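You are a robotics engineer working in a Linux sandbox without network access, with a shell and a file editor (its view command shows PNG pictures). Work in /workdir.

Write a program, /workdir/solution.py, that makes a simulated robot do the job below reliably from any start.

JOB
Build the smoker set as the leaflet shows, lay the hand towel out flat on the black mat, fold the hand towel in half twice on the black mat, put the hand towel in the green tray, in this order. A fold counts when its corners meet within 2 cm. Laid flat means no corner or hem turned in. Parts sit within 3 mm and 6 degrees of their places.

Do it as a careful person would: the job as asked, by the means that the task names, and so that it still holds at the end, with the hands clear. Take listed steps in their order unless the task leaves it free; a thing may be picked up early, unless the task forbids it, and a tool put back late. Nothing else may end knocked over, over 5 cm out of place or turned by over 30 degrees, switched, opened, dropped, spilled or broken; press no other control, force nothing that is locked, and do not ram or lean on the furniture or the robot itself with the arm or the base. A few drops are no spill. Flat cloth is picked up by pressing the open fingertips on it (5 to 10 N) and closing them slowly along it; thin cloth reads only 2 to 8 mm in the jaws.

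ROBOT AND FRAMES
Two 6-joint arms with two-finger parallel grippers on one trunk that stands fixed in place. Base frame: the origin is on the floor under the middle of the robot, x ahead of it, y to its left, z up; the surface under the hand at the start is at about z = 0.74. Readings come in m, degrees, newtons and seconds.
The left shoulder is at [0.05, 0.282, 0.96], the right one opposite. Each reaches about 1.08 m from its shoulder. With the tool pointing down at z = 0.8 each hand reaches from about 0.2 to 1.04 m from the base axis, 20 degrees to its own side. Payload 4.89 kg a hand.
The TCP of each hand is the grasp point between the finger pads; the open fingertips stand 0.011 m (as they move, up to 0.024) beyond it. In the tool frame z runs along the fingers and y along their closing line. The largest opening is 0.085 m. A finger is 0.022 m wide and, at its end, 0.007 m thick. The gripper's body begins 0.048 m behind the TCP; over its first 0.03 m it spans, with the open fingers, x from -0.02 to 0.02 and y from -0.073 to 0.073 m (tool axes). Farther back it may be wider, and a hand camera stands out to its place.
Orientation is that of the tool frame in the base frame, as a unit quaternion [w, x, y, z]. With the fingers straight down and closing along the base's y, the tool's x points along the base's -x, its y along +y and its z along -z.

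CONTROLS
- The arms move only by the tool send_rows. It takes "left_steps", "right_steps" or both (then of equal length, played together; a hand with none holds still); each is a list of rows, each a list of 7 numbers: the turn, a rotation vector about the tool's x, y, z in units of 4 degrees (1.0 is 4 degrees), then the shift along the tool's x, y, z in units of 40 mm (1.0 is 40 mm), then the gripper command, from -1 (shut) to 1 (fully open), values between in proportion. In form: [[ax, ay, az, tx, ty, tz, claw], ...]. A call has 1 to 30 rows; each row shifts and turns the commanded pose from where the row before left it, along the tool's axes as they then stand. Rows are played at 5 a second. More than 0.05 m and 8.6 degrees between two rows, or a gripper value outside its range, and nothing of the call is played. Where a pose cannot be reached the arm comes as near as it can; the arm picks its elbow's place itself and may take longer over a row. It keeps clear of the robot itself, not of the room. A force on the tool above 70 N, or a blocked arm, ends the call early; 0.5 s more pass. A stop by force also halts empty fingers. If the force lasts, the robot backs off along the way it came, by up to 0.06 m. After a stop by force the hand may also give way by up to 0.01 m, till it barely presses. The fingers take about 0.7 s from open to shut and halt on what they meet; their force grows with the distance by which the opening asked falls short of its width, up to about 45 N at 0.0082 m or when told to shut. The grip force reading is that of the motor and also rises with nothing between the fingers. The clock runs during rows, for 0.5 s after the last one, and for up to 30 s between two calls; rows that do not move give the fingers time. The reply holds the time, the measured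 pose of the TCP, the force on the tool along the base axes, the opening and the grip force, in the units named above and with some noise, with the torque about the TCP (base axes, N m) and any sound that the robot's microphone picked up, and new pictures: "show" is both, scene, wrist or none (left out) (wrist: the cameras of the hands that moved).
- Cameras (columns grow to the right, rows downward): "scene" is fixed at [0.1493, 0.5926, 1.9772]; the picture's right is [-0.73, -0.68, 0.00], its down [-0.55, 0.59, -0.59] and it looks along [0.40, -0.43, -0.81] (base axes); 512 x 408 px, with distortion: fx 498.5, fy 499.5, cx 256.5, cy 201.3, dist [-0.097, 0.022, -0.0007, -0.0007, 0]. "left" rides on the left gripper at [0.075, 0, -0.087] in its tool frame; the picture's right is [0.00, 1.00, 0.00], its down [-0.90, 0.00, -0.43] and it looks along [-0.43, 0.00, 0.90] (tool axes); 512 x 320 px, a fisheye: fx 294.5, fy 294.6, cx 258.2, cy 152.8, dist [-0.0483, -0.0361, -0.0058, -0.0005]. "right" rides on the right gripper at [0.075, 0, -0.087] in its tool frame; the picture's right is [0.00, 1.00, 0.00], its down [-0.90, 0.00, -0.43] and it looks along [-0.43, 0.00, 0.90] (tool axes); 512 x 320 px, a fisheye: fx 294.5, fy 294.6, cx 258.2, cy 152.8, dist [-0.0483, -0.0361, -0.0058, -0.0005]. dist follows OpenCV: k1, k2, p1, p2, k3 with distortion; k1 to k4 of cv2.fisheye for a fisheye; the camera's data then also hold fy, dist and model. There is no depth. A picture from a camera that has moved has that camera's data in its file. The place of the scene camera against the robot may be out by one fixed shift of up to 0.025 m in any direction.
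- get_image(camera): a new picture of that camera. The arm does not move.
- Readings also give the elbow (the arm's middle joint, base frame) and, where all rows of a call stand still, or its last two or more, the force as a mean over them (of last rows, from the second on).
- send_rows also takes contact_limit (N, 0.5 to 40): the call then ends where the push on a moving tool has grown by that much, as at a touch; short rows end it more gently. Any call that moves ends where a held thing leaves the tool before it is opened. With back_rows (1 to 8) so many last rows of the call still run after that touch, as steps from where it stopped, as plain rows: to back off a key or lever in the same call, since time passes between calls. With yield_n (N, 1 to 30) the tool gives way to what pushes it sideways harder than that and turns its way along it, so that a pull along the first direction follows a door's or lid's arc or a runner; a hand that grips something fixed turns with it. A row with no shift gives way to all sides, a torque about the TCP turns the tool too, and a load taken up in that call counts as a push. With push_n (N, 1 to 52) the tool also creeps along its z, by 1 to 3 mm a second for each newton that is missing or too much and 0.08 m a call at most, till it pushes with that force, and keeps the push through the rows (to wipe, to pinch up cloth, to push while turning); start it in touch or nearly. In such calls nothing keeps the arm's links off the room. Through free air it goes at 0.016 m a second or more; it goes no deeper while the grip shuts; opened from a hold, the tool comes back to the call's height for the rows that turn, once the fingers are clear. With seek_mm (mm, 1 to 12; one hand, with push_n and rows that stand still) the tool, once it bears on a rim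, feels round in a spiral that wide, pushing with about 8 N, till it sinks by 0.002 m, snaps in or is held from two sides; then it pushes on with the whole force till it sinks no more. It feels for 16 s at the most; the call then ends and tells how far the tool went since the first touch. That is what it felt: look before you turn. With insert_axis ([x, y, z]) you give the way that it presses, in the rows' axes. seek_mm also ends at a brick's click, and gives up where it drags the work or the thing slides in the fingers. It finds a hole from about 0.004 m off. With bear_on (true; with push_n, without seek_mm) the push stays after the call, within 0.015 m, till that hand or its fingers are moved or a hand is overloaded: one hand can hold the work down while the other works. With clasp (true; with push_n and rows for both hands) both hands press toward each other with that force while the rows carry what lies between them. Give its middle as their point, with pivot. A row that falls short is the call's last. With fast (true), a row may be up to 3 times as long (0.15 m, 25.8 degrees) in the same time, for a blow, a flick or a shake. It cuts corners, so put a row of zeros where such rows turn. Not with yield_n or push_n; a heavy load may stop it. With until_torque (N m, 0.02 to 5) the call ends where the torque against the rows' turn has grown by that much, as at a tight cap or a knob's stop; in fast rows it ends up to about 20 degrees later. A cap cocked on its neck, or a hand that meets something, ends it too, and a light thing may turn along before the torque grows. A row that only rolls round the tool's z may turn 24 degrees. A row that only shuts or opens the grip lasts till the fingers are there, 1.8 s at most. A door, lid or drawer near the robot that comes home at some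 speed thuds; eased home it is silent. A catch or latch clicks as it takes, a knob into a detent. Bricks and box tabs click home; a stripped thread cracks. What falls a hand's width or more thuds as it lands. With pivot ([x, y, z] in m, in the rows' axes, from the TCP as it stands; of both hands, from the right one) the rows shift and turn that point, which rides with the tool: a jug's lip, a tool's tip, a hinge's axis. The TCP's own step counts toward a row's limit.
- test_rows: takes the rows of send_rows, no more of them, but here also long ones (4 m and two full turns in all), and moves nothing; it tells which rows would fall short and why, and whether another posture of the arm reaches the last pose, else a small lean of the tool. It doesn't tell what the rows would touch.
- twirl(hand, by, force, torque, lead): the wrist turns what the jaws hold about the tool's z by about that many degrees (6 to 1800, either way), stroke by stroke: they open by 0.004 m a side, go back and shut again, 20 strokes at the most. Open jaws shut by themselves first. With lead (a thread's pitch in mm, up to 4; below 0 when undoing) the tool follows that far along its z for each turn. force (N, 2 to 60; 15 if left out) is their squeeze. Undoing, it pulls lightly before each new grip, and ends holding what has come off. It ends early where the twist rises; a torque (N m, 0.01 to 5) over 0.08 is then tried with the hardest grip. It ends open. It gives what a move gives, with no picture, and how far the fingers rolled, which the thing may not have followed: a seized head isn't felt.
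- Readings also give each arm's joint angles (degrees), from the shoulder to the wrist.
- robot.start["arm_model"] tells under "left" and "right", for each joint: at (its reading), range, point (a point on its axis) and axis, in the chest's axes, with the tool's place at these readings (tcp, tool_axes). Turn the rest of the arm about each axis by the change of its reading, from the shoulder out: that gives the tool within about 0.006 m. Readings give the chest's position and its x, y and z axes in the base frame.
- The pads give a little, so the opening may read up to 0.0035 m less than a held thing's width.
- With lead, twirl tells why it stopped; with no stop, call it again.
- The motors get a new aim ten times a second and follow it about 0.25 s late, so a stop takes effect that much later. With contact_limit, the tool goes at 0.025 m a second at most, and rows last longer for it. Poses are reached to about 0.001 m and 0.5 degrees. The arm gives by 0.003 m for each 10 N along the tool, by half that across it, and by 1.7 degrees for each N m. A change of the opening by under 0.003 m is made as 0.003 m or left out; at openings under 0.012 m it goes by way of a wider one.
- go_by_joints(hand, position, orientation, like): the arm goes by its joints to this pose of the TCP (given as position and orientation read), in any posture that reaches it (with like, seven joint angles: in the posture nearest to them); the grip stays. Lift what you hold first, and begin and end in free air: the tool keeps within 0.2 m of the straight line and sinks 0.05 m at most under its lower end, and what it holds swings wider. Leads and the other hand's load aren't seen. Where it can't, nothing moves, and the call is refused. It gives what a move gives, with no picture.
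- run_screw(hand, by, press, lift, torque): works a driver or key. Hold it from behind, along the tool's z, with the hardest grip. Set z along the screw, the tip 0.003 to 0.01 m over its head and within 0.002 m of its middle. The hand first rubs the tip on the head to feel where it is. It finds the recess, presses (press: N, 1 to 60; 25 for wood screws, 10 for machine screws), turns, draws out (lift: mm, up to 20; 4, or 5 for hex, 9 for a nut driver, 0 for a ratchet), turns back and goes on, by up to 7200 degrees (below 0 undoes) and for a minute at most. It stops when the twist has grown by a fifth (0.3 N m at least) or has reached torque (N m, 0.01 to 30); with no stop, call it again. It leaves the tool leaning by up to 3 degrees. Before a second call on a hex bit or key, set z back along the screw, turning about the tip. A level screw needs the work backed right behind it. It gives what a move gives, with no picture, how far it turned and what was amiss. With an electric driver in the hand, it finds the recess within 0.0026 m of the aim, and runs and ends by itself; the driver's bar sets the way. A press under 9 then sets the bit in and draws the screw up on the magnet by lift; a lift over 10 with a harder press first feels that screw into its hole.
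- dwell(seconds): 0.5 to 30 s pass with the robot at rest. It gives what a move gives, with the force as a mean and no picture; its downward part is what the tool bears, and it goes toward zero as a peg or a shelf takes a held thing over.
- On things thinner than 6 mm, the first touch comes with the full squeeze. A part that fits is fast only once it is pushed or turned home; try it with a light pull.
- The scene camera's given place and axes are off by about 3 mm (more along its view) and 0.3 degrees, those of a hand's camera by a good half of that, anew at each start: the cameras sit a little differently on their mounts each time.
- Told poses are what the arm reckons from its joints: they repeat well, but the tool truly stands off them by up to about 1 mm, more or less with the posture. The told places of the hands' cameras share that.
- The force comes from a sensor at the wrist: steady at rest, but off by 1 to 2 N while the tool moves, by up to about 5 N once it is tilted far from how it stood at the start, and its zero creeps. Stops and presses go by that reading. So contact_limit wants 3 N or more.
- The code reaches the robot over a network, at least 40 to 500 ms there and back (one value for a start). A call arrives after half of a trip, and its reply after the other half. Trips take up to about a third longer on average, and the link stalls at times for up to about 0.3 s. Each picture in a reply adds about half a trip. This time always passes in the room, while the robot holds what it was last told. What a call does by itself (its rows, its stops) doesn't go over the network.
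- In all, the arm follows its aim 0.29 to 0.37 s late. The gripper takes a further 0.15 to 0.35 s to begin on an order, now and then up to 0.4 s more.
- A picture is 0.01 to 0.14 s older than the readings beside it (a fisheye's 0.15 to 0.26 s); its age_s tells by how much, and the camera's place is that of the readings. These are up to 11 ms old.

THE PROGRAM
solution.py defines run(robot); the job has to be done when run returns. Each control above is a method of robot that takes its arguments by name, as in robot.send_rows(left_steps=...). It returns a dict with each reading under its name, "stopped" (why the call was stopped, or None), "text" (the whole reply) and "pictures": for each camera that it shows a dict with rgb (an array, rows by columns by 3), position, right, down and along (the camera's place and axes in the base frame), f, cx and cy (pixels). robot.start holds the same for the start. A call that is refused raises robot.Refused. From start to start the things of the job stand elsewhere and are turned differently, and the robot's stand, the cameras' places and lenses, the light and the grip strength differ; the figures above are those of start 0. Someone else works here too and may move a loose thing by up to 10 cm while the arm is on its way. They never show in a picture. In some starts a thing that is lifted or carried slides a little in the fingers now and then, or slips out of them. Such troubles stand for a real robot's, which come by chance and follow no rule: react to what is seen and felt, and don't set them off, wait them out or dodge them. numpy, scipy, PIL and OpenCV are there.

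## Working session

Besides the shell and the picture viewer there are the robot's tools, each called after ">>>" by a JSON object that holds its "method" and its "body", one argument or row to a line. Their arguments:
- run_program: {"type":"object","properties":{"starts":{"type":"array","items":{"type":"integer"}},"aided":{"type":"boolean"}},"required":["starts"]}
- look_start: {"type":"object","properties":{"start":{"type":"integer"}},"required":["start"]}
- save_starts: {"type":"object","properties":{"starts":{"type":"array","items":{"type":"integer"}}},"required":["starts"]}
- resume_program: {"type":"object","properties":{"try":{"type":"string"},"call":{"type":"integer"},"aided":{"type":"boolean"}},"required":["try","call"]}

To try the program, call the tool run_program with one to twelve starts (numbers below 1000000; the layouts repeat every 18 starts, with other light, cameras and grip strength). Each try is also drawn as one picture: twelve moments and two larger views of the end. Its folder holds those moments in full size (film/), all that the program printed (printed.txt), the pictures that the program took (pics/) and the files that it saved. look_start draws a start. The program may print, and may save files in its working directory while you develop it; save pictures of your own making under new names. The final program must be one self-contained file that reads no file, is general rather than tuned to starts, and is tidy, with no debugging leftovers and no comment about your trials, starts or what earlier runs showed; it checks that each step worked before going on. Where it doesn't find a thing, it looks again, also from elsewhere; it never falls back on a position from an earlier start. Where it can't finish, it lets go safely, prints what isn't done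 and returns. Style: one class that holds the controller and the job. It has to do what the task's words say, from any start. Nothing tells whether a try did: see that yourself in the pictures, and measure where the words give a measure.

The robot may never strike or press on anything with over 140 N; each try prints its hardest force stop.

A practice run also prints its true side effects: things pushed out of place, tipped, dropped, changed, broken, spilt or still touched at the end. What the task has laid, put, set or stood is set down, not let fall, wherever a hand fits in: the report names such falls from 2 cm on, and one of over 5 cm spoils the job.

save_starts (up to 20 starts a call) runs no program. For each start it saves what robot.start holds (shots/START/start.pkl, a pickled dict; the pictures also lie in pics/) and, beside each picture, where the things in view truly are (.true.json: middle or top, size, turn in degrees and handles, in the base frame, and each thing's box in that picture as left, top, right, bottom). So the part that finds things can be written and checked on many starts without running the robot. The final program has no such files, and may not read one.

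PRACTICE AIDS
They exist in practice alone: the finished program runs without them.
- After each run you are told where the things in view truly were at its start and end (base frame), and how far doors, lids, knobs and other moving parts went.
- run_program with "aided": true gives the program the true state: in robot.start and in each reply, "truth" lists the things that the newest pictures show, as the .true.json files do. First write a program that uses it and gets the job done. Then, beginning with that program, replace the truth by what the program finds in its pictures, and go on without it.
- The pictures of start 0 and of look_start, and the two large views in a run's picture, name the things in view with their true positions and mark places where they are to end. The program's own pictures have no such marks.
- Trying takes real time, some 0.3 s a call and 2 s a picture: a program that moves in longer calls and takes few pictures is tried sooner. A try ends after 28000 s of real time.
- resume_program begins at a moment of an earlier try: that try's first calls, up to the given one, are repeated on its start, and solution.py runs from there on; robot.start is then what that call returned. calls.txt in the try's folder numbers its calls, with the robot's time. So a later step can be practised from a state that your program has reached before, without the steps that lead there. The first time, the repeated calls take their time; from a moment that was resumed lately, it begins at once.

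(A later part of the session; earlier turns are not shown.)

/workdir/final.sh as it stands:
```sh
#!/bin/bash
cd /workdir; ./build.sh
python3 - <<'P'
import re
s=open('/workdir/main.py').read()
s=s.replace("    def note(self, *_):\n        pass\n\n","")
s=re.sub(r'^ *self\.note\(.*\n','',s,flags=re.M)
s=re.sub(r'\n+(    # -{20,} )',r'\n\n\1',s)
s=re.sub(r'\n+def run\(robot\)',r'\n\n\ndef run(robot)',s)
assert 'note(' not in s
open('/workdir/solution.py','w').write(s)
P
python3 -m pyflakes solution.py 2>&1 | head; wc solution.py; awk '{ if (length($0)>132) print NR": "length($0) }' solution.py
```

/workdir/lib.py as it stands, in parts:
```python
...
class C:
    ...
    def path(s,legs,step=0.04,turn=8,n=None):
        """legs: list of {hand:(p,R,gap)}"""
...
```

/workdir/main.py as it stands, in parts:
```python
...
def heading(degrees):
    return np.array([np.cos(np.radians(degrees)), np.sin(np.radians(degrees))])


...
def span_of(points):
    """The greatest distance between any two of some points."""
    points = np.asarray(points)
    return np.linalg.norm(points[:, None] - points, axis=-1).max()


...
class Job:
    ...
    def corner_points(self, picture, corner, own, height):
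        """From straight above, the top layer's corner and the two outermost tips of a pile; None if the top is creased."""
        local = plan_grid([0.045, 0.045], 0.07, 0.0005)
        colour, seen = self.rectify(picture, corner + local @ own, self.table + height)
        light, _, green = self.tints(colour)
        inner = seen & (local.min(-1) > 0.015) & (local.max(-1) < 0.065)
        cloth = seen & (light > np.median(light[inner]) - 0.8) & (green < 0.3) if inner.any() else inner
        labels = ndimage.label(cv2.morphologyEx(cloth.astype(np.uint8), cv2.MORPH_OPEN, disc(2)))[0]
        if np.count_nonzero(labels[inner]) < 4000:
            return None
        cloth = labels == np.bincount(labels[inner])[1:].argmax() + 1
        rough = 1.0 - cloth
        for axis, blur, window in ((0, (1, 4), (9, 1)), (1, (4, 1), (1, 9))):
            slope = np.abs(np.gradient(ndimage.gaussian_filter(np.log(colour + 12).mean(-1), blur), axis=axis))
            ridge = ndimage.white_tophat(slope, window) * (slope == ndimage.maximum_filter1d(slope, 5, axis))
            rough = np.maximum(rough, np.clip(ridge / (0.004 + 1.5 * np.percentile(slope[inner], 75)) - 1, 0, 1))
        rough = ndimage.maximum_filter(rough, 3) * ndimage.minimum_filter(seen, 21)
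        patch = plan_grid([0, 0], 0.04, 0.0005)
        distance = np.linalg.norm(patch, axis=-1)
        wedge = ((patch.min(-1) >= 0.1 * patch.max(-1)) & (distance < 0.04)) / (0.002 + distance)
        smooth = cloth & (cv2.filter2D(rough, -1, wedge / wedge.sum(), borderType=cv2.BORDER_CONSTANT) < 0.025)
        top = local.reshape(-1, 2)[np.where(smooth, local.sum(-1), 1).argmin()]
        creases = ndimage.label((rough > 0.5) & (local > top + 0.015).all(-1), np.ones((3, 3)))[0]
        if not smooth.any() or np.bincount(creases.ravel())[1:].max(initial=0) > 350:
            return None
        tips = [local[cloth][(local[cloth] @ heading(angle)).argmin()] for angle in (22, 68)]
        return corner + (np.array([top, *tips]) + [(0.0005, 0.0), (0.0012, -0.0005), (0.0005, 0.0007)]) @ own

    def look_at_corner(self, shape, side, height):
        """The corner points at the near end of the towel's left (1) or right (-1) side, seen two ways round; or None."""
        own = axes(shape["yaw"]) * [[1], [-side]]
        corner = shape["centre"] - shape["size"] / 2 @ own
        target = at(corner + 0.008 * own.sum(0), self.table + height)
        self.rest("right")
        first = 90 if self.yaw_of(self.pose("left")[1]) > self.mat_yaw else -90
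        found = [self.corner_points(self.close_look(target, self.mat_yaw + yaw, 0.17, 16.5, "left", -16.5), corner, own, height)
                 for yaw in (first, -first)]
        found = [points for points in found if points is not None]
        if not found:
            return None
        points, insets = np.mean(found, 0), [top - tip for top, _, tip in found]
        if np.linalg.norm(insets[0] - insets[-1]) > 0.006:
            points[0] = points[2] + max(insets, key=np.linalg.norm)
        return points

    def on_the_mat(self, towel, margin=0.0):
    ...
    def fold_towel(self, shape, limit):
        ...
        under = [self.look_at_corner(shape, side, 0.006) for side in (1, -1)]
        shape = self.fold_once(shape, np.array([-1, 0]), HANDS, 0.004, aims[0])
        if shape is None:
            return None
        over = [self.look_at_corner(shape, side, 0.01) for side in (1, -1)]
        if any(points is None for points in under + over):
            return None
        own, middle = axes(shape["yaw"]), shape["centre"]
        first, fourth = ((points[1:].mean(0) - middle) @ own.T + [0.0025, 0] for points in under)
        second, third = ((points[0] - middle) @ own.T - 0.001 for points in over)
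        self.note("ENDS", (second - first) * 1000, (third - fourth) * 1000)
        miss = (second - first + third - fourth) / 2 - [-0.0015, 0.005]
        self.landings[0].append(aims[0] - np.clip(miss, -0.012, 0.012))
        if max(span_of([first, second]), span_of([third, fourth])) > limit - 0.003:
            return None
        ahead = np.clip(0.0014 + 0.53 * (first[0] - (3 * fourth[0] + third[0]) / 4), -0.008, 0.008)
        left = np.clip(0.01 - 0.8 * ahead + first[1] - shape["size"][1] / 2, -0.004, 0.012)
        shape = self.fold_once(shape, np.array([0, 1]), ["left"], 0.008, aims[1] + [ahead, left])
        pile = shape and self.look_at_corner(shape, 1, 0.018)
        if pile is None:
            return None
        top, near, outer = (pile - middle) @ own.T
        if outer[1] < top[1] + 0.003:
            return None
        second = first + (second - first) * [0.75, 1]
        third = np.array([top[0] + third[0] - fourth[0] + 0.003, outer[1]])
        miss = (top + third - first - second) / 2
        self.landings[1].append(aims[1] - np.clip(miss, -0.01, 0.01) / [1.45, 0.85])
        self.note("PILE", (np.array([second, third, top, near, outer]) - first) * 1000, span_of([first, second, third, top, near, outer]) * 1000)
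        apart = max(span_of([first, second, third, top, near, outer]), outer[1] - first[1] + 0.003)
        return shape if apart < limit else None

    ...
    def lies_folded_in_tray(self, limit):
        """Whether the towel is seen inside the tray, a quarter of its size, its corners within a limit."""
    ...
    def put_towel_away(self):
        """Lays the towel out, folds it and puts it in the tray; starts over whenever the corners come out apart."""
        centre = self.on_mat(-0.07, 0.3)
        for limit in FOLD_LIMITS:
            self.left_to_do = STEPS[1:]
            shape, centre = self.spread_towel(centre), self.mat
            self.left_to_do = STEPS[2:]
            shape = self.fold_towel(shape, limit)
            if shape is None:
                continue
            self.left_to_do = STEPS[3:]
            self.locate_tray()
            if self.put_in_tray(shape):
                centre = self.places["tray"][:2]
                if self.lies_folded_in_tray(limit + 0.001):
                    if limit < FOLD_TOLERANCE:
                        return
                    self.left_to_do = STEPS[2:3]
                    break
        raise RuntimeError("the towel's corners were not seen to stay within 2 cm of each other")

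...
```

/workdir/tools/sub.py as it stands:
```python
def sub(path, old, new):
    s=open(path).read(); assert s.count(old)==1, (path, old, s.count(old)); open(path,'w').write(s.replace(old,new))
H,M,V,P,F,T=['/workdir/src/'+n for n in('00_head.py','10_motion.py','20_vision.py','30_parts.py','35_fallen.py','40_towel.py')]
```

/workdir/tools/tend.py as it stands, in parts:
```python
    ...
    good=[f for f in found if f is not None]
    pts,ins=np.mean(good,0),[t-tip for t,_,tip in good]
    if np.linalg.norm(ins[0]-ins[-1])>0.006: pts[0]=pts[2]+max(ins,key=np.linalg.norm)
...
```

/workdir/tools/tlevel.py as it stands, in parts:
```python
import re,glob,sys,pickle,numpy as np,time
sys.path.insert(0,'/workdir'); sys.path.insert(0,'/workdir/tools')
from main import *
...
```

View /workdir/view/tend2.png

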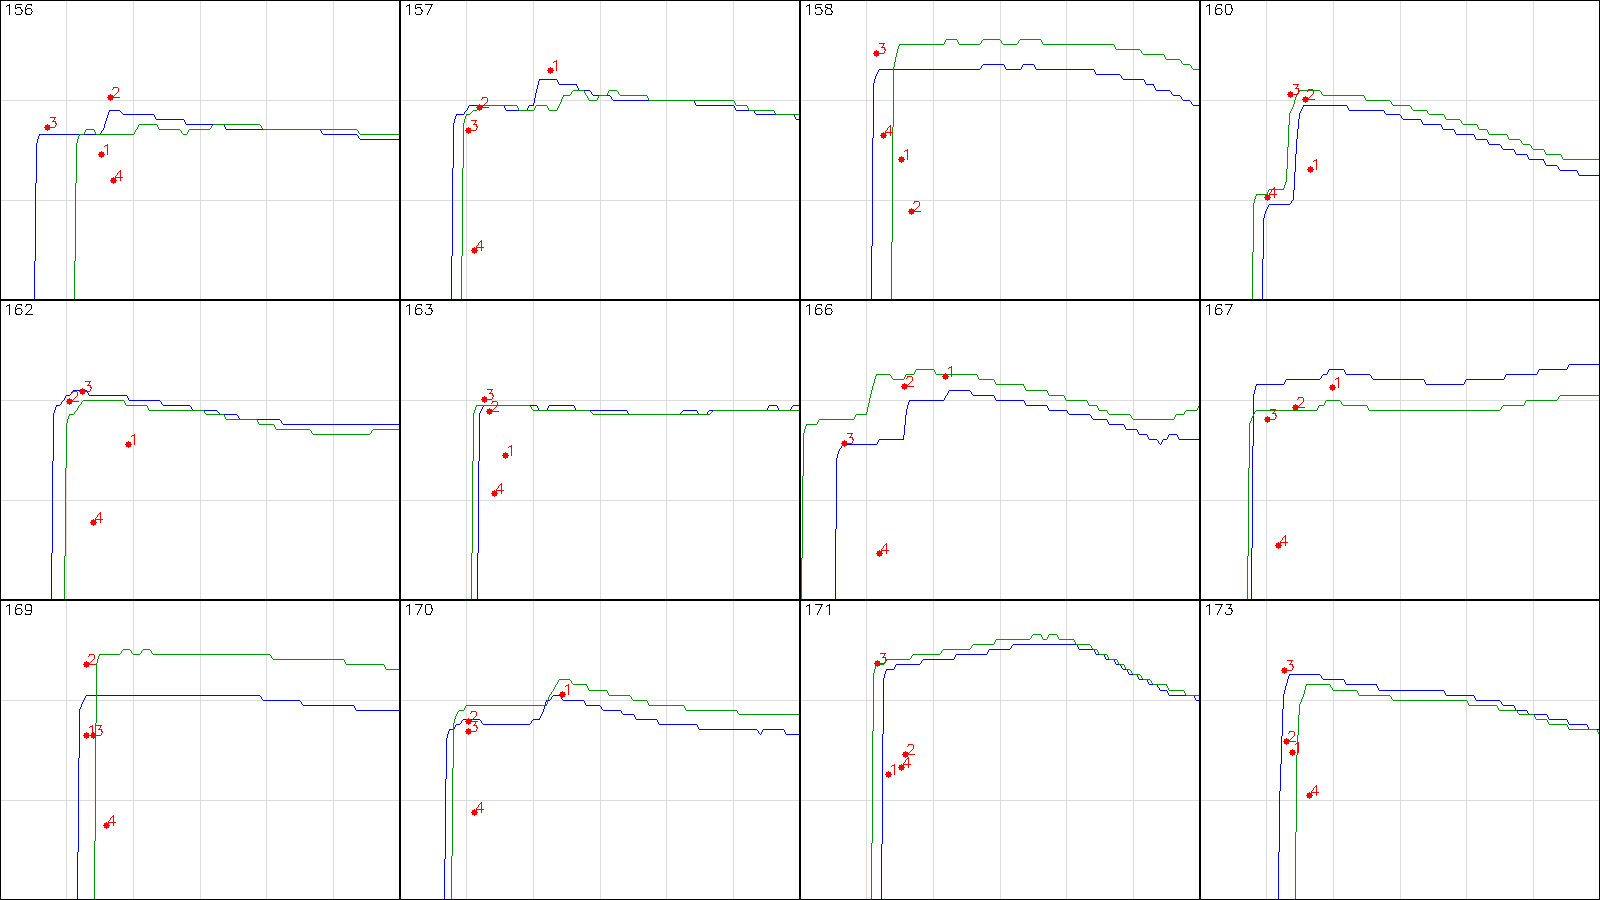

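```bash
cd /workdir/tools && cat > /tmp/e21.py <<'E'
import sys; sys.path.insert(0,'/workdir/tools')
from sub import *
sub(T,'''        """From straight above, the top layer's corner and the two outermost tips of a pile; None if the top is creased."""
''','''        """A pile seen from straight above: the top layer's corner, the two outermost tips, and a corner that peeps
        out from under the side hem (else the second tip again). None if the top is creased.
        """
''')
sub(T,'''        tips = [local[cloth][(local[cloth] @ heading(angle)).argmin()] for angle in (22, 68)]
        return corner + (np.array([top, *tips]) + [(0.0005, 0.0), (0.0012, -0.0005), (0.0005, 0.0007)]) @ own
''','''        near, outer = (local[cloth][(local[cloth] @ heading(angle)).argmin()] for angle in (22, 68))
        hem = np.where(cloth, local[..., 1], 1).min(1)
        jutting = ndimage.black_tophat(hem, 29) * (np.abs(local[:, 0, 0] - near[0] - 0.012) < 0.007)
        peeping = (local[jutting.argmax(), 0, 0], hem[jutting.argmax()]) if jutting.max() > 0.0009 else outer
        points = np.array([top, near, outer, peeping])
        return corner + (points + [(0.0005, 0.0), (0.0012, -0.0005), (0.0005, 0.0007), (0.0005, 0.0)]) @ own
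''')
sub(T,'''        points, insets = np.mean(found, 0), [top - tip for top, _, tip in found]
        if np.linalg.norm(insets[0] - insets[-1]) > 0.006:
            points[0] = points[2] + max(insets, key=np.linalg.norm)
        return points
''','''        points, insets = np.mean(found, 0), [top - outer for top, _, outer, _ in found]
        if np.linalg.norm(insets[0] - insets[-1]) > 0.006:
            points[0] = points[2] + max(insets, key=np.linalg.norm)
        points[3] = points[2] + max((peeping - outer for _, _, outer, peeping in found), key=np.linalg.norm)
        return points
''')
sub(T,'((points[1:].mean(0) - middle)','((points[1:3].mean(0) - middle)')
sub(T,'top, near, outer = (pile - middle) @ own.T','top, near, outer, peeping = (pile - middle) @ own.T')
sub(T,'apart = max(span_of([first, second, third, top, near, outer]), outer[1] - first[1] + 0.003)','apart = max(span_of([first, second, third, top, near, outer]), span_of([top, peeping]), outer[1] - first[1] + 0.003)')
sub(T,'if self.lies_folded_in_tray(limit + 0.001):','if self.lies_folded_in_tray(limit - 0.001):')
E
python3 /tmp/e21.py && cd /workdir && ./final.sh | tail -5; cd tools
sed -i 's/ins=np.mean(good,0),\[t-tip for t,_,tip in good\]/ins=np.mean(good,0),[t-tip for t,_,tip,_ in good]; pts[3]=pts[2]+max((q-o for _,_,o,q in good),key=np.linalg.norm)/' tend.py; python3 tend.py; cat treplay.py | head -50
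```

```text
python3.13: No module named pyflakes
  1968  13445 114244 solution.py
156 seen 13.3 true 11.3 seen [[12, 9], [0, 4], [0, 4], [10, 1]] true [[5, 5, 7], [7, 0, 18], [-3, 3, 22], [7, 8, 38]]
157 seen 20.3 true 21.3 seen [[1, 13], [0, 2], [2, 1], [16, -1]] true [[13, -3, 7], [2, 1, 12], [0, 3, 18], [1, 15, 26]]
158 seen 8.5 true 16.6 seen [[3, 4], [4, -3], [4, -4], [4, -4]] true [[5, 6, 7], [7, 11, 13], [2, -5, 15], [3, 4, 25]]
160 seen 12.4 true 11.3 seen [[0, 11], [0, 11], [6, 0], [6, 0]] true [[7, 7, 7], [6, 0, 12], [4, -1, 22], [0, 10, 28]]
162 seen 14.6 true 13.2 seen [[2, 14], [0, 1], [2, 0], [5, 0]] true [[9, 4, 7], [0, 0, 11], [2, -1, 18], [4, 12, 26]]
163 seen 9.6 true 9.5 seen [[4, 10], [3, 1], [2, 1], [2, 0]] true [[6, 6, 7], [3, 1, 16], [3, 0, 24], [4, 9, 28]]
166 seen 20.4 true 20.2 seen [[-1, 15], [-6, 4], [5, -1], [10, -2]] true [[12, -2, 7], [6, -1, 12], [-3, 4, 12], [2, 15, 26]]
167 seen 18.2 true 17.7 seen [[0, 13], [-1, 1], [-1, 0], [10, -2]] true [[10, -1, 7], [4, 1, 13], [0, 2, 19], [2, 15, 28]]
169 seen 17.8 true 16.3 seen [[6, 15], [4, -2], [4, -2], [4, -3]] true [[3, 4, 8], [3, -4, 13], [4, 4, 22], [6, 13, 26]]
170 seen 18.8 true 17.7 seen [[-1, 10], [-1, 3], [0, 2], [14, -1]] true [[14, -1, 7], [0, 2, 13], [0, 3, 19], [1, 11, 29]]
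171 seen 11.2 true 11.2 seen [[5, 8], [3, -3], [3, -3], [3, -3]] true [[3, 7, 7], [6, 5, 12], [2, -4, 24], [5, 7, 27]]
173 seen 14.7 true 13.0 seen [[6, 12], [5, -1], [5, -1], [10, -2]] true [[4, 5, 7], [3, 4, 16], [3, -3, 20], [6, 10, 38]]
from off import *
src=open('/tmp/m20.py').read(); exec(src[:src.index('for s,')])
class R(Job):
    def snap(s,c):
        f=s.queue.pop(0); assert c in f[-10:],(c,f); p=pic(s,f); p['f_']=f; return p
    def approach(s,*a,**k): return True
    def move(s,*a,**k): return True
    def rest(s,*a): pass
    def fold_over(s,*a): pass
    def note(s,*a): s.notes.append(a)
    def look_at_corner(s,*a):
        r=super().look_at_corner(*a); s.looks.append((a,r)); return r
def replay(d,s):
    j=R(job(s).robot); j.notes=[]; j.looks=[]
    files=sorted(glob.glob(d+'/pics/*.png')); j.state=dict(j.state); raws={}
    for f in files[:3]:
        p=json.load(open(f[:-4]+'.json')); p['rgb']=cv2.imread(f)[...,::-1].copy(); raws[f.split('_')[-1][:-4]]=p
    j.state['pictures']=raws; j.queue=files[3:]
    j.find_things=lambda *a:None
    j.survey()
    for n in range(23,34):
        try:
            j.queue=files[-n:]; j.notes=[]; j.looks=[]
            shape=j.towel_rectangle(j.look_at_towel(j.mat))
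            if not j.lies_flat(shape): continue
            sh=j.fold_towel(shape,0.03)
            if sh is None: continue
            j.shape=sh; j.flat=shape; j.left=list(j.queue); return j
        except (AssertionError,IndexError,RuntimeError) as e: pass
if __name__=='__main__':
  TY={156:-17,157:-9,158:7,160:-15,162:2,163:9,166:9,167:11,169:0,170:1,171:-19,173:6}
  for s in list(D)[int(sys.argv[1])::2]:
    j=replay(f'/workdir/runs/020_start{s}',s)
    if j is None: print(s,'no'); continue
    c=np.array(D[s][4]); c=c[np.argsort(c[:,2])]; loc=(c[:,:2]-c[0,:2])@axes(TY[s]).T*1e3
    e,p=j.notes[-2:]
    print(s,'ENDS',np.round(e[1]).tolist(),np.round(e[2]).tolist(),'PILE 2,3,4,near,outer',np.round(p[1]).astype(int).tolist(),'%.0f'%p[2],'END 2,3,4',np.round(loc[1:]).astype(int).tolist(),'%.0f'%(span_of(loc)))
```

```bash
cd /workdir/tools && (timeout 280 python3 treplay.py 0 > /tmp/r0.txt 2>&1 & timeout 280 python3 treplay.py 1 > /tmp/r1.txt 2>&1; wait); cat /tmp/r0.txt /tmp/r1.txt; cd /workdir; diff solution_020.py solution.py
```

```text
156 ENDS [7.0, 3.0] [-6.0, 3.0] PILE 2,3,4,near,outer [[5, 3], [0, 5], [3, -8], [2, 5], [2, 5]] 13 END 2,3,4 [[1, 6], [-8, 3], [2, -3]] 11
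158 no
162 ENDS [-9.0, 5.0] [-12.0, 5.0] PILE 2,3,4,near,outer [[-7, 5], [-7, 5], [2, -8], [-7, 5], [-8, 5]] 16 END 2,3,4 [[-9, 4], [-7, 5], [-5, -8]] 13
166 no
169 ENDS [2.0, 10.0] [-2.0, 7.0] PILE 2,3,4,near,outer [[2, 10], [4, 9], [3, -7], [-1, 8], [0, 9]] 17 END 2,3,4 [[0, 7], [1, 0], [3, -9]] 16
171 ENDS [3.0, 2.0] [-4.0, -1.0] PILE 2,3,4,near,outer [[2, 2], [-1, 9], [0, -6], [4, 8], [4, 9]] 15 END 2,3,4 [[3, 2], [-2, 11], [2, 1]] 11
157 no
160 ENDS [-3.0, 3.0] [1.0, 5.0] PILE 2,3,4,near,outer [[-3, 3], [4, 9], [-1, -4], [0, 2], [7, 9]] 15 END 2,3,4 [[-1, 7], [-3, 7], [-7, -3]] 11
163 ENDS [5.0, 7.0] [-3.0, 3.0] PILE 2,3,4,near,outer [[4, 7], [0, 10], [0, -3], [0, 7], [5, 10]] 14 END 2,3,4 [[-2, 4], [-3, 6], [-2, -4]] 9
167 no
170 ENDS [-4.0, 6.0] [1.0, 8.0] PILE 2,3,4,near,outer [[-3, 6], [7, 5], [3, -7], [-2, 5], [-2, 5]] 14 END 2,3,4 [[-14, -3], [-14, -4], [-13, -12]] 18
173 ENDS [8.0, 5.0] [-11.0, 6.0] PILE 2,3,4,near,outer [[6, 5], [-3, 6], [5, -5], [-3, 6], [-3, 6]] 14 END 2,3,4 [[-1, 1], [-1, 8], [3, -4]] 13
1471c1471,1473
<         """From straight above, the top layer's corner and the two outermost tips of a pile; None if the top is creased."""
---
>         """A pile seen from straight above: the top layer's corner, the two outermost tips, and a corner that peeps
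>         out from under the side hem (else the second tip again). None if the top is creased.
>         """
1495,1496c1497,1502
<         tips = [local[cloth][(local[cloth] @ heading(angle)).argmin()] for angle in (22, 68)]
<         return corner + (np.array([top, *tips]) + [(0.0005, 0.0), (0.0012, -0.0005), (0.0005, 0.0007)]) @ own
---
>         near, outer = (local[cloth][(local[cloth] @ heading(angle)).argmin()] for angle in (22, 68))
>         hem = np.where(cloth, local[..., 1], 1).min(1)
>         jutting = ndimage.black_tophat(hem, 29) * (np.abs(local[:, 0, 0] - near[0] - 0.012) < 0.007)
>         peeping = (local[jutting.argmax(), 0, 0], hem[jutting.argmax()]) if jutting.max() > 0.0009 else outer
>         points = np.array([top, near, outer, peeping])
>         return corner + (points + [(0.0005, 0.0), (0.0012, -0.0005), (0.0005, 0.0007), (0.0005, 0.0)]) @ own
1510c1516
<         points, insets = np.mean(found, 0), [top - tip for top, _, tip in found]
---
>         points, insets = np.mean(found, 0), [top - outer for top, _, outer, _ in found]
1512a1519
>         points[3] = points[2] + max((peeping - outer for _, _, outer, peeping in found), key=np.linalg.norm)
1832c1839
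<         first, fourth = ((points[1:].mean(0) - middle) @ own.T + [0.0025, 0] for points in under)
---
>         first, fourth = ((points[1:3].mean(0) - middle) @ own.T + [0.0025, 0] for points in under)
1844c1851
<         top, near, outer = (pile - middle) @ own.T
---
>         top, near, outer, peeping = (pile - middle) @ own.T
1851c1858
<         apart = max(span_of([first, second, third, top, near, outer]), outer[1] - first[1] + 0.003)
---
>         apart = max(span_of([first, second, third, top, near, outer]), span_of([top, peeping]), outer[1] - first[1] + 0.003)
1933c1940
<                 if self.lies_folded_in_tray(limit + 0.001):
---
>                 if self.lies_folded_in_tray(limit - 0.001):
```

```bash
cd /workdir/runs && ls 020_start160 020_start160/film; for s in 156 157 158 160 162 163 166 167 169 170 171 173; do echo $s $(cat 020_start$s/printed.txt | head -3); done; head -5 020_start160/calls.txt; cat ../src/30_parts.py
```

```text
020_start160:
calls.txt
film
film.png
pics
printed.txt
solution.py

020_start160/film:
00_0s.png
01_52s.png
02_92s.png
03_135s.png
04_205s.png
05_296s.png
06_416s.png
07_578s.png
08_798s.png
09_934s.png
10_1100s.png
11_1245s.png
156 Done: the smoker set is built and the folded hand towel lies in the green tray.
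157 Done: the smoker set is built and the folded hand towel lies in the green tray.
158 Done: the smoker set is built and the folded hand towel lies in the green tray.
160 Done: the smoker set is built and the folded hand towel lies in the green tray.
162 Done: the smoker set is built and the folded hand towel lies in the green tray.
163 Done: the smoker set is built and the folded hand towel lies in the green tray.
166 Done: the smoker set is built and the folded hand towel lies in the green tray.
167 Done: the smoker set is built and the folded hand towel lies in the green tray.
169 Done: the smoker set is built and the folded hand towel lies in the green tray.
170 Done: the smoker set is built and the folded hand towel lies in the green tray.
171 Done: the smoker set is built and the folded hand towel lies in the green tray.
173 Done: the smoker set is built and the folded hand towel lies in the green tray.
1 2.7 s send_rows
2 2.9 s get_image
3 3.1 s get_image
4 6.0 s send_rows
5 6.2 s get_image

    # ------------------------------------------------------------------ finding the board and the parts

    def ground(self, name, place):
        """The height of a loose thing's foot: on the board, in a recess, on the table, on the mat, or half on each."""
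        if name in PARTS and "board" in self.places and self.beside(place, "board") < 0:
            board, foot = self.places["board"], PROFILES[name][0][0] if name in PROFILES else PARTS[name]["radius"]
            sunk = any(span_of([place[:2], board[:2] + along * heading(board[3])]) + foot < radius + 0.003
                       for along, radius in RECESSES)
            return board[2] + (RECESS_FLOOR if sunk else BOARD_TOP)
        inside = -(np.abs(self.in_mat_frame(place)) - MAT / 2).max()
        reach = BOARD[0] / 2 if name == "board" else 0.7 * PARTS[name]["radius"]
        if inside < -reach:
            return self.table
        return self.table + MAT_THICKNESS * min(1.0, reach / max(reach - inside, 1e-6))

    def top_of(self, name):
        return self.places[name][:3] + height_of(name) * UP

    def board_overlap(self):
        """The way along the board that leads off the mat, and how far the board must go that way to be clear of it."""
        board = self.places["board"]
        away = heading(self.mat_yaw - 90 + wrap(board[3] - self.mat_yaw + 90, 180))
        outline = board[:2] + rectangle_edges(BOARD, 0, part=1)[:, 0, :2] @ axes(board[3])
        return away, next(shift for shift in np.arange(0, 0.8, 0.002)
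                          if not within(outline + shift * away, self.mat, self.mat_yaw, MAT).any())

    def seat_of(self, name):
        """Where a part's foot belongs, as (x, y, z, yaw); the tin goes to the robot's right, the dish to its left."""
        board = self.places["board"]
        along = {"tin": 1, "dish": -1}.get(name, 0) * RECESS_SPACING
        yaw = wrap(board[3] + 90, 180) - 90
        under = board if PARTS[name]["on"] == "board" else self.seat_of(PARTS[name]["on"])
        return np.array([*(board[:2] + along * heading(yaw)), under[2] + PARTS[name]["seat"], yaw])

    def follow_board(self):
        """Takes the parts that are in their seats to be there, wherever the board now is."""
        for name in self.seated:
            self.places[name] = self.seat_of(name)

    def least_score(self, name):
        """The edge score that shows a thing to be there; the board's recesses show less once they are filled."""
        return 0.19 if name == "board" and self.seated else 0.3

    def find_things(self, pictures, names):
        """Searches the table for the board or loose parts, the most distinct first, and notes those it finds."""
        grid = plan_grid(self.on_mat(0.06, -0.33), (0.3, 0.47), 0.0015)
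        fields = functools.lru_cache(None)(lambda z: self.edge_field(pictures, grid, self.table + z))
        for name in [*names, *(self.seated if "board" in names else ())]:
            self.places.pop(name, None)
        for base, name in itertools.product((0, RECESS_FLOOR, BOARD_TOP), SEARCH_ORDER):
            if name not in names or name in self.places or (base and "board" not in self.places):
                continue
            edges, period = edges_of(name), {"board": 180, "stone": 90}.get(name, 0)
            yaws = np.arange(0, period, 3.0 if name == "board" else 10.0) if period else [0.0]
            poses = [pose + [0, 0, base, 0]
                     for pose in self.likely_poses(lambda z: fields(round(z + base, 4)), grid, edges, yaws, 16)]
            fits = [self.fit_outline(pictures, edges, pose, (0.001, 0.001, 0, 1.5 * bool(period)), 3, 2) for pose in poses
                    if self.on_table(pose) and abs(self.ground(name, pose) - pose[2]) < 0.005
                    and self.clearance(pose[None, :3], ["board"] if base else []) > 0.008]
            pose, score = max(fits, key=lambda fit: fit[1], default=(None, 0))
            if score > self.least_score(name) + 0.03:
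                self.places[name] = np.array([*pose[:2], self.ground(name, pose), pose[3]])
                if name == "board":
                    self.follow_board()

    def search(self, names):
        """Looks over the parts' side of the table for things that aren't where they were. Returns the pictures."""
        taken = []
        for near, far in ((-0.09, 0.11), (-0.02, 0.18)):
            spots = ((near, -0.04), (near, -0.27), (near, -0.5), (far, -0.5), (far, -0.27), (far - 0.06, -0.06))
            pictures = [self.look({"right": self.view_pose("right", at(self.on_mat(*spot), self.table), 0.36)})[0]
                        for spot in spots]
            self.find_things(pictures, names)
            taken += pictures
            if all(name in self.places for name in names):
                break
        return taken

    def visible_edges(self, name, pictures):
        """The edge samples of a thing that no part hides from any of the cameras."""
        edges, place = edges_of(name), self.places[name]
        points = place[:3] + edges[:, 0] @ turn(UP, place[3]).T
        hidden = np.zeros(len(edges), bool)
        for picture, other in itertools.product(pictures, PARTS.keys() & self.places.keys() - {name}):
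            if (name, other) != ("stone", "glass"):
                rays = points + (picture["position"] - points) * np.linspace(0.01, 0.8, 40)[:, None, None]
                level = (rays[..., 2] > self.places[other][2]) & (rays[..., 2] < self.top_of(other)[2])
                hidden |= (level & (self.beside(rays, other) < 0) & (points[:, 2] < self.top_of(other)[2] - 0.003)).any(0)
        return edges[~hidden] if hidden.mean() < 0.8 else edges

    def measure(self, name, pictures, span=5):
        """Fits a thing closely round the place it is thought to have. True, and the place noted, if it is there."""
        steps = np.array((0.0012, 0.0012, 0, {"board": 0.6, "stone": 3}.get(name, 0)))
        fits = []
        for picture in pictures:
            edges = self.visible_edges(name, [picture])
            place = self.fit_outline([picture], edges, self.places[name], steps, 1, span)[0]
            fits.append(self.fit_outline([picture], edges, place, steps / 2, 3, 2))
        places = np.array([place for place, score in fits if score > self.least_score(name)])
        if not len(places) or np.ptp(places[:, :2], axis=0).max() > 0.006:
            return False
        self.places[name] = places.mean(0)
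        return True

    def stands_level(self, name, pictures):
        """Whether pictures from two sides agree that a measured part is upright; some show stronger edges than others."""
        score = self.outline_score(pictures, self.visible_edges(name, pictures), self.places[name][None])[0]
        return name == "stone" or score > {"lid": 0.29, "tin": 0.45}.get(name, 0.4)

    def strayed(self, name, pictures):
        """Whether a part's place is unknown, or the pictures show that place without it."""
        if name not in self.places:
            return True
        place, steps, scores = self.places[name], (0.0015, 0.0015, 0, 3 * (name == "stone")), []
        for picture in pictures:
            edges = self.visible_edges(name, [picture])
            seen = self.edge_strength(picture, edges @ turn(UP, place[3]).T + place[:3] * [[1], [0], [0]])[1]
            if seen.sum() > len(edges_of(name)) / 2:
                scores.append(self.fit_outline([picture], edges, place, steps, 2)[1])
        return max(scores, default=1) < self.least_score(name)

    def look_round(self, name, yaw):
        """Pictures of a part from opposite sides, so that errors in the camera's place cancel."""
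        first = self.close_look(self.top_of(name), wrap(yaw, 180) - 180 * np.sign(wrap(yaw, 180) + 1e-6))
        return [first, self.close_look(self.top_of(name), wrap(self.yaw_of(first["tool"][1]) + 180))]

    def calibrate(self):
        """Looks at the board with the wrist turned three ways and corrects the right camera's place on its hand."""
        frames, fits = [], []
        for yaw in (-60, 20, 100):
            picture = self.close_look(self.top_of("board"), yaw, 0.2)
            if not self.measure("board", [picture], 6):
                return False
            frames.append(picture["tool"][1])
            fits.append(self.fit_outline([picture], self.visible_edges("board", [picture]), self.places["board"],
                                         (5e-4, 5e-4, 1e-3, 0.2), 4, 2)[0])
        height = self.places["board"][2]
        system = np.concatenate([np.c_[np.eye(3)[:, :2], -frame] for frame in frames] + [0.05 * np.eye(5)[2:]])
        values = np.concatenate([fit[:3] - height * UP for fit in fits] + [np.zeros(3)])
        solution = np.linalg.lstsq(system, values, rcond=None)[0]
        if np.abs(system @ solution - values).max() > 0.002:
            return False
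        self.mount["right"] += solution[2:]
        self.places["board"] = np.array([*solution[:2], height, np.median([fit[3] for fit in fits])])
        self.follow_board()
        return True

    def locate_board(self):
        """Makes sure of the board's place, searching for it if need be."""
        for _ in range(4):
            if "board" in self.places and self.calibrate():
                return
            self.search(["board", *(name for name in PARTS if name not in self.seated)])
        raise RuntimeError("the slate board was not found")

    def read_tin(self):
        """Looks at the tin's side from all round and notes its turn; its plain red side is its back."""
        place = self.places["tin"]
        radial = heading(np.arange(360.0)).T
        side = at(np.broadcast_to(place[:2] + 0.0207 * radial, (5, 360, 2)), place[2] + np.linspace(0.018, 0.026, 5)[:, None])
        redness, weight = np.zeros((2, 360))
        for yaw in (-120, 0, 120):
            picture = self.close_look(place[:3] + 0.022 * UP, yaw, 0.2, 42)
            pixels, sight = project(picture, side), picture["position"] - side
            rays = side + sight * np.linspace(0.1, 0.8, 15)[:, None, None, None]
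            free = np.all([(self.beside(rays, name) > 0) | (rays[..., 2] > self.top_of(name)[2]) for name in self.seated], (0, 1))
            facing = np.clip((unit(sight)[..., :2] * radial).sum(-1) - 0.1, 0, 1) ** 2
            facing *= free & (sample(picture["clear"], pixels) > 0.99)
            colour = np.log(sample(picture["colour"], pixels) + 4)
            redness += (facing * np.clip((colour[..., 0] - colour[..., 1] - 0.62) / 0.3, -1, 1)).sum(0)
            weight += facing.sum(0)
        plain = ndimage.uniform_filter1d(redness / (weight + 0.02), TIN_PLAIN_SIDE, mode="wrap")
        place[3] = wrap(ndimage.gaussian_filter1d(plain, 3, mode="wrap").argmax() - 90.0)

    # ------------------------------------------------------------------ building the smoker set

    @staticmethod
    def grip_position(name, place, frame):
        """Where the TCP is when the fingers hold a part that stands at a place."""
        part = PARTS[name]
        tips = place[:3] + (part["tips"] + 0.011 * abs(frame[2, 0])) * UP
        return tips - tip_length(part["width"]) * frame[:, 2]

    def grips_round(self, name, place, lean, gap, skip):
        """For every ten degrees round a part at a place, the tool's axes and the room that they leave."""
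        frames = [downward(yaw, lean, yaw) for yaw in place[3] + np.arange(0, 360, 10)]
        rooms = np.full(len(frames), -1.0)
        for index, frame in enumerate(frames):
            position = self.grip_position(name, place, frame)
            if self.reaches("right", position, frame) and self.reaches("right", position + 0.02 * UP, frame):
                room = min(self.hand_clearance(position + rise * UP, frame, gap, skip) for rise in (0, 0.025, 0.05))
                rooms[index] = min(room, 0.02) - abs(self.posture("right", position, frame)[1]) / 100000
        return frames, rooms

    def plan_grip(self, name, goal):
        """The tool's axes for taking a part and for setting it down: with room, turning it right, leaning least."""
        width, ends = PARTS[name]["width"], (self.places[name], goal)
        tower = [] if name in ("tin", "dish") else self.seated
        skips = [[name, "board", *tower] if self.beside(end, "board") < 0 else [name] for end in ends]
        tens = np.arange(0, 360, 10)
        unturned = np.abs(wrap(tens[:, None] - tens, PARTS[name].get("period", 10)))
        plans = []
        for lean in (0, 6, -6, 12, -12, 18, 24, 30):
            takes, take_rooms = self.grips_round(name, ends[0], lean, min(width + 0.018, OPEN), skips[0])
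            leaves, leave_rooms = self.grips_round(name, ends[1], lean, width + 0.012, skips[1])
            if name == "stone":
                take_rooms[tens % 90 > 0] = -1
            room = np.minimum.outer(take_rooms, leave_rooms)
            worth = np.where(room > 0.003, 0.5, 0) + room + 0.1 * np.add.outer(take_rooms, leave_rooms) - unturned / 1000
            pair = np.unravel_index(worth.argmax(), worth.shape)
            plans.append((worth[pair], room[pair], takes[pair[0]], leaves[pair[1]]))
            if room[pair] > 0.003 and unturned[pair] == 0:
                break
        _, room, *frames = max(plans, key=lambda plan: plan[0])
        return frames if room > -0.004 else None

    def take(self, name, frame):
        """Grips a part. Returns its foot and axes in the tool frame, or None."""
        part, place = PARTS[name], self.places[name]
        position, gap = self.grip_position(name, place, frame), min(part["width"] + 0.018, OPEN)
        above = position + (part["height"] - part["tips"] + 0.008) * UP
        if not self.travel({"right": (*self.within_reach("right", above, frame), gap)}, above[2] - self.table + 0.01, rests=2):
            return None
        there = self.measure(name, [self.snap("right")], 3) and np.linalg.norm(self.places[name][:2] - place[:2]) < 0.003
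        self.places[name] = place
        if not there:
            return None
        if self.move({"right": (position, frame)}, step=0.005, contact_limit=5):
            self.move({"right": (position, frame, 0.0), "rows": 4}, {"rows": 4})
        if not self.holds(name):
            self.move({"right": (None, None, gap), "rows": 3}, {"rows": 4}, {"right": (above + 0.02 * UP,)}, step=0.015)
            return None
        position, frame = self.pose("right")
        del self.places[name]
        return frame.T @ (place[:3] - position) * [1, 0, 1], frame.T @ turn(UP, self.yaw_of(frame))

    def holds(self, name):
        return self.gap["right"] == 0 and abs(self.opening("right") - PARTS[name]["width"]) < 0.0045

    @staticmethod
    def holding(grip, point, yaw):
        """The right hand's pose with the foot of what it holds at a point."""
        foot, upright = grip
        frame = turn(UP, yaw) @ upright.T
        return point[:3] - frame @ foot, frame

    def carry(self, name, grip, place, yaw):
        """Takes a held part to above a place, as low over all things as it may be if it slides in the fingers."""
        part, (foot, upright) = PARTS[name], grip
        headroom = max(0.012, part["height"] - part["tips"] + 0.004)
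        rings = [circle_edges(part["radius"] * size, 0.008 - headroom, count=12)[:, 0] for size in (0.4, 1)]
        self.load = foot + np.concatenate(rings) @ upright.T
        start, held = self.pose("right")
        goal, frame = self.holding(grip, at(place, self.table + headroom), yaw)
        start = (at(start, goal[2]), held, 0.0)
        way = [start] + self.waypoints([{"right": (goal, frame)}], 0.015, {"right": start})["right"]
        rises = [next((rise for rise in np.arange(0, 0.25, 0.004)
                       if self.hand_clearance(position + rise * UP, frame, part["width"]) > 0.0079), 0.25)
                 for position, frame, _ in way]
        self.load = self.load[:0]
        levels = ndimage.maximum_filter1d(rises, 5)
        levels[0] = max(levels[0], self.pose("right")[0][2] + 0.012 - goal[2])
        legs = [{"right": self.within_reach("right", position + level * UP, frame)}
                for (position, frame, _), level in zip(way, levels)]
        return (self.move({**legs[0], "step": 0.008}, {"rows": 1}, *legs[1:], {"rows": 2}, step=0.02)
                and self.holds(name))

    def slide_of(self, name, grip):
        """How far the camera shows a held part to have slid down between the fingers."""
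        picture = self.snap("right")
        (position, frame), (foot, upright) = picture["tool"], grip
        slides = np.arange(-0.002, PARTS[name]["height"] - PARTS[name]["tips"], 0.0005)
        feet = position + (foot - slides[:, None] * upright[:, 2]) @ frame.T
        places = feet[:, None] + np.linspace(-0.002, 0.002, 9)[:, None] * frame[:, 0]
        scores = self.edge_score([picture], edges_of(name), places, frame @ upright).max(1)
        self.note("SLIDE", name, slides[scores.argmax()] * 1000, scores.max(), scores[slides < 0.002].max())
        return slides[scores.argmax()] if scores.max() > max(0.3, scores[slides < 0.002].max() + 0.12) else 0.0

    def lower(self, name, grip, place, yaw, rim):
        """Lowers a held part past a rim of some height until it stands at a place. True if it got down there."""
        asides, shorts = [np.zeros(2)] + [0.0013 * heading(angle) for angle in range(0, 360, 90)], []
        for aside in asides:
            high, low = ({"right": self.holding(grip, place[:3] + at(aside, rise), yaw)} for rise in (rim + 0.004, -0.005))
            if self.move(high, {"rows": 1}, step=0.005, contact_limit=4):
                self.move(low, step=0.002, contact_limit=4)
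            if not self.holds(name):
                return False
            position, frame = self.pose("right")
            short = (position + frame @ grip[0])[2] - place[2]
            self.note("DEPTH", name, aside, short * 1000, rim * 1000, self.state["right_wrist_force"], self.state["right_wrist_torque"])
            if short < 0.003 or short - self.slide_of(name, grip) < 0.003:
                return True
            self.move({"right": (position + 0.004 * UP,)})
            shorts.append(short)
            if len(shorts) == 5:
                deepest = 90 * np.argmin(shorts[1:])
                asides += [0.0026 * heading(deepest + swing) for swing in (0, 50, -50)]
        return False

    def lower_stone(self, grip, place, yaw):
        """Lowers the stone as deep into the glass as the fingers fit. True if it got there."""
        position, frame = self.holding(grip, place[:3] + STONE_DROP * UP, yaw)
        self.move({"right": (position + 0.05 * UP, frame)}, {"rows": 1}, {"right": (position, frame)}, step=0.004, contact_limit=4)
        return self.pose("right")[0][2] < position[2] + 0.004

    def release(self, name, deep=False):
        """Opens the fingers a little and draws them up off a part; deep in the glass they narrow again first."""
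        part = PARTS[name]
        gap, (position, frame) = part["width"] + (0.0045 if deep else 0.013), self.pose("right")
        for rise in np.arange(0, 0.01, 0.002):
            self.move({"right": (position + rise * UP,)}, {"right": (None, None, gap)}, {"rows": 5})
            if self.opening("right") < gap - 0.002:
                self.move({"rows": 4, "right": ()})
            if deep:
                self.move({"right": (None, None, 0.019)}, {"rows": 5})
            if not deep or self.opening("right") < 0.022:
                break
        rise = 0.045 if deep else part["height"] - part["tips"] + 0.012
        self.move({"right": self.within_reach("right", position + rise * UP, frame)}, step=0.008)

    def set_down(self, name, grip, place, yaw):
        """Stands a held part at a free place and lets it go."""
        if self.holds(name) and self.carry(name, grip, place, yaw):
            self.lower(name, grip, place, yaw, 0.0)
        if self.holds(name):
            self.places[name] = place
        self.release(name)

    def set_in(self, name, grip, yaw):
        """Sets a held part in its seat or, failing that, down on the mat. True if it went to its seat."""
        seat = self.seat_of(name)
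        rim = self.top_of("basket" if name == "lid" else PARTS[name]["on"])[2] - seat[2]
        arrived = self.carry(name, grip, seat, yaw)
        board = self.places["board"]
        if arrived and self.measure("board", [self.snap("right")], 3):
            moved = self.places["board"] - board
            if np.linalg.norm(moved[:2]) < 0.0025 and abs(moved[3]) < 1.5:
                self.places["board"] = board
                if self.lower_stone(grip, seat, yaw) if name == "stone" else self.lower(name, grip, seat, yaw, rim):
                    self.places[name] = seat
                    self.release(name, name == "stone")
                    return True
        self.set_down(name, grip, self.open_place(name), yaw)
        return False

    def sits_right(self, name, tolerance):
        """Looks at a part in its seat from two sides. True if it is there and in the middle of its seat."""
        pictures = self.look_round("glass" if name == "stone" else name, self.places["board"][3])
        in_recess = PARTS[name]["on"] == "board"
        if in_recess:
            self.measure("board", pictures, 2)
        if not self.measure(name, pictures, 6) or in_recess and not self.stands_level(name, pictures):
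            del self.places[name]
            return False
        error = self.places[name] - self.seat_of(name)
        self.note("SITS", name, error[:3] * 1000, wrap(error[3], PARTS[name].get("period", 1)))
        return name == "stone" or self.stands_level(name, pictures) and np.linalg.norm(error[:2]) < tolerance

    def note(self, *_):
        pass

    def locate_part(self, name, goal):
        """Makes sure of a loose part's place and its neighbours', searching for it and standing it up if need be."""
        loose, pictures = [other for other in PARTS if other not in self.seated], []
        for _ in range(14):
            foot = axis = None
            if name in self.places:
                frames = self.plan_grip(name, goal)
                close = self.look_round(name, self.yaw_of(frames[0]) if frames else 0.0)
                if self.measure(name, close) and self.stands_level(name, close):
                    foot, axis = self.right_way_round(name, close, self.places[name][:3], UP)
                    if axis[2] > 0:
                        strays = [other for other in loose if other != name and self.strayed(other, close)]
                        if strays:
                            self.search(strays)
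                        return
                del self.places[name]
            if foot is None and pictures and name in PROFILES:
                foot, axis = self.find_fallen(name, pictures)
            if foot is None:
                pictures = self.search(loose)
            elif axis[2] > 0.987:
                self.places[name] = np.array([*foot, 0.0])
                return
            else:
                self.turn_over(name, foot, axis)
                pictures = []
        raise RuntimeError(f"the {name} was not found standing on the table")

    def pick_up(self, name, goal):
        """Grips a part so that it can be set down at a goal. Returns the grip or None, and the hand's yaw there."""
        frames = self.plan_grip(name, goal)
        if frames is None:
            raise RuntimeError(f"there is no room to handle the {name}")
        return self.take(name, frames[0]), self.yaw_of(frames[1])

    def place_part(self, name):
        """Finds a part, takes it and sets it in its place, until it is seen to sit there."""
        known = False
        for attempt in range(12):
            if not known:
                self.locate_part(name, self.seat_of(name))
                if name == "tin":
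                    self.read_tin()
            grip, yaw = self.pick_up(name, self.seat_of(name))
            known = grip is not None and self.set_in(name, grip, yaw)
            if grip is not None and not known:
                self.locate_board()
                seat = self.seat_of(name)
                known = span_of([self.places.get(name, seat)[:3], seat[:3]]) < 0.004
                if known:
                    self.places[name] = seat
            if known and self.sits_right(name, 0.0022 + 0.00007 * attempt):
                self.seated.append(name)
                return
            known = known and name in self.places
        raise RuntimeError(f"the {name} could not be set in its place")

    def free_place(self, name, near, room):
        """A level place for a part, near a point, with some room round it, and out of the board's way off the mat."""
        away, overlap = self.board_overlap()
        spots = plan_grid(self.on_mat(0, -0.22), (0.14, 0.34), 0.02, self.mat_yaw).reshape(-1, 2)
        spots = spots[within(spots, self.mat, self.mat_yaw, MAT, -0.04) | ~within(spots, self.mat, self.mat_yaw, MAT, 0.04)]

        def worth(spot):
            free = min(self.clearance(at([spot], self.table), [name]), self.beside(spot - overlap * away, "board"))
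            return min(free, room) - 0.1 * np.linalg.norm(spot - near[:2])

        spot = max(spots, key=worth)
        return np.array([*spot, self.ground(name, spot), 0.0])

    def open_place(self, name):
        """A place about the middle of the mat where the hand can get at a part from all sides."""
        return self.free_place(name, self.on_mat(-0.02, -0.03), 0.14)

    def move_aside(self, name):
        goal = self.free_place(name, self.places[name], 0.07)
        self.locate_part(name, goal)
        grip, yaw = self.pick_up(name, goal)
        if grip is not None:
            self.set_down(name, grip, goal, yaw)
        self.locate_part(name, goal)

    def clear_mat(self):
        """Pushes the board off the mat, if it lies on it, with the fingertips against its end; parts make way first."""
        for _ in range(10):
            board, (away, distance) = self.places["board"], self.board_overlap()
            if distance < 0.005:
                return
            frame, gap = downward(bearing(away)), 0.05
            start = at(board[:2] - away * (BOARD[0] / 2 + 0.021), self.table + 0.006 + tip_length(gap))
            moving = np.concatenate([start + hand_points(gap) @ frame.T,
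                                     at(board[:2] + rectangle_edges(BOARD, 0, part=1)[:, 0, :2] @ axes(board[3]), self.table)])
            swept = moving + np.linspace(0, distance + 0.014, 12)[:, None, None] * at(away, 0)
            in_the_way = [name for name in PARTS if name in self.places and name not in self.seated
                          and np.any((self.beside(swept, name) < 0.01) & (swept[..., 2] < self.top_of(name)[2] + 0.01))]
            if in_the_way:
                self.move_aside(in_the_way[0])
                continue
            self.travel({"right": (start + 0.04 * UP, frame, gap)}, 0.2)
            if self.move({"right": (start,)}, step=0.005, contact_limit=5):
                self.move({"right": (start + at(away, 0) * (distance + 0.014),)}, step=0.004, contact_limit=20)
            end = self.pose("right")[0]
            self.move({"right": (end - at(away, 0) * 0.012,)}, {"right": (end + at(-0.012 * away, 0.04),)}, step=0.012)
            board[:2] += away * max(0, (end - start)[:2] @ away - 0.01)
            board[2] = self.ground("board", board)
            self.follow_board()
            self.locate_board()
        raise RuntimeError("the board could not be moved off the mat")

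    def build_smoker(self):
        """Sets the parts in the leaflet's order; the tall, clear glass is located before anything is carried past it."""
        self.rest("left")
        self.locate_board()
        self.locate_part("glass", self.seat_of("glass"))
        self.clear_mat()
        for name in PARTS:
            self.place_part(name)
        self.clear_mat()
```

```bash
cd /workdir && cp solution.py solution_021.py && rm -rf src_v11 && cp -r src src_v11
cd tools && NOPARTS=1 timeout 120 python3 dry.py 1 2>&1 | tail -3
```

```text
== 1 sim 0 cpu 0
lean 35 <-89 16 0.071><89 16 0.071><89 16 0.071><-89 16 0.071>lean 35 <-89 16 0.083><89 16 0.083>True <-89 16 0.083><89 16 0.083>sim 260 {}
```

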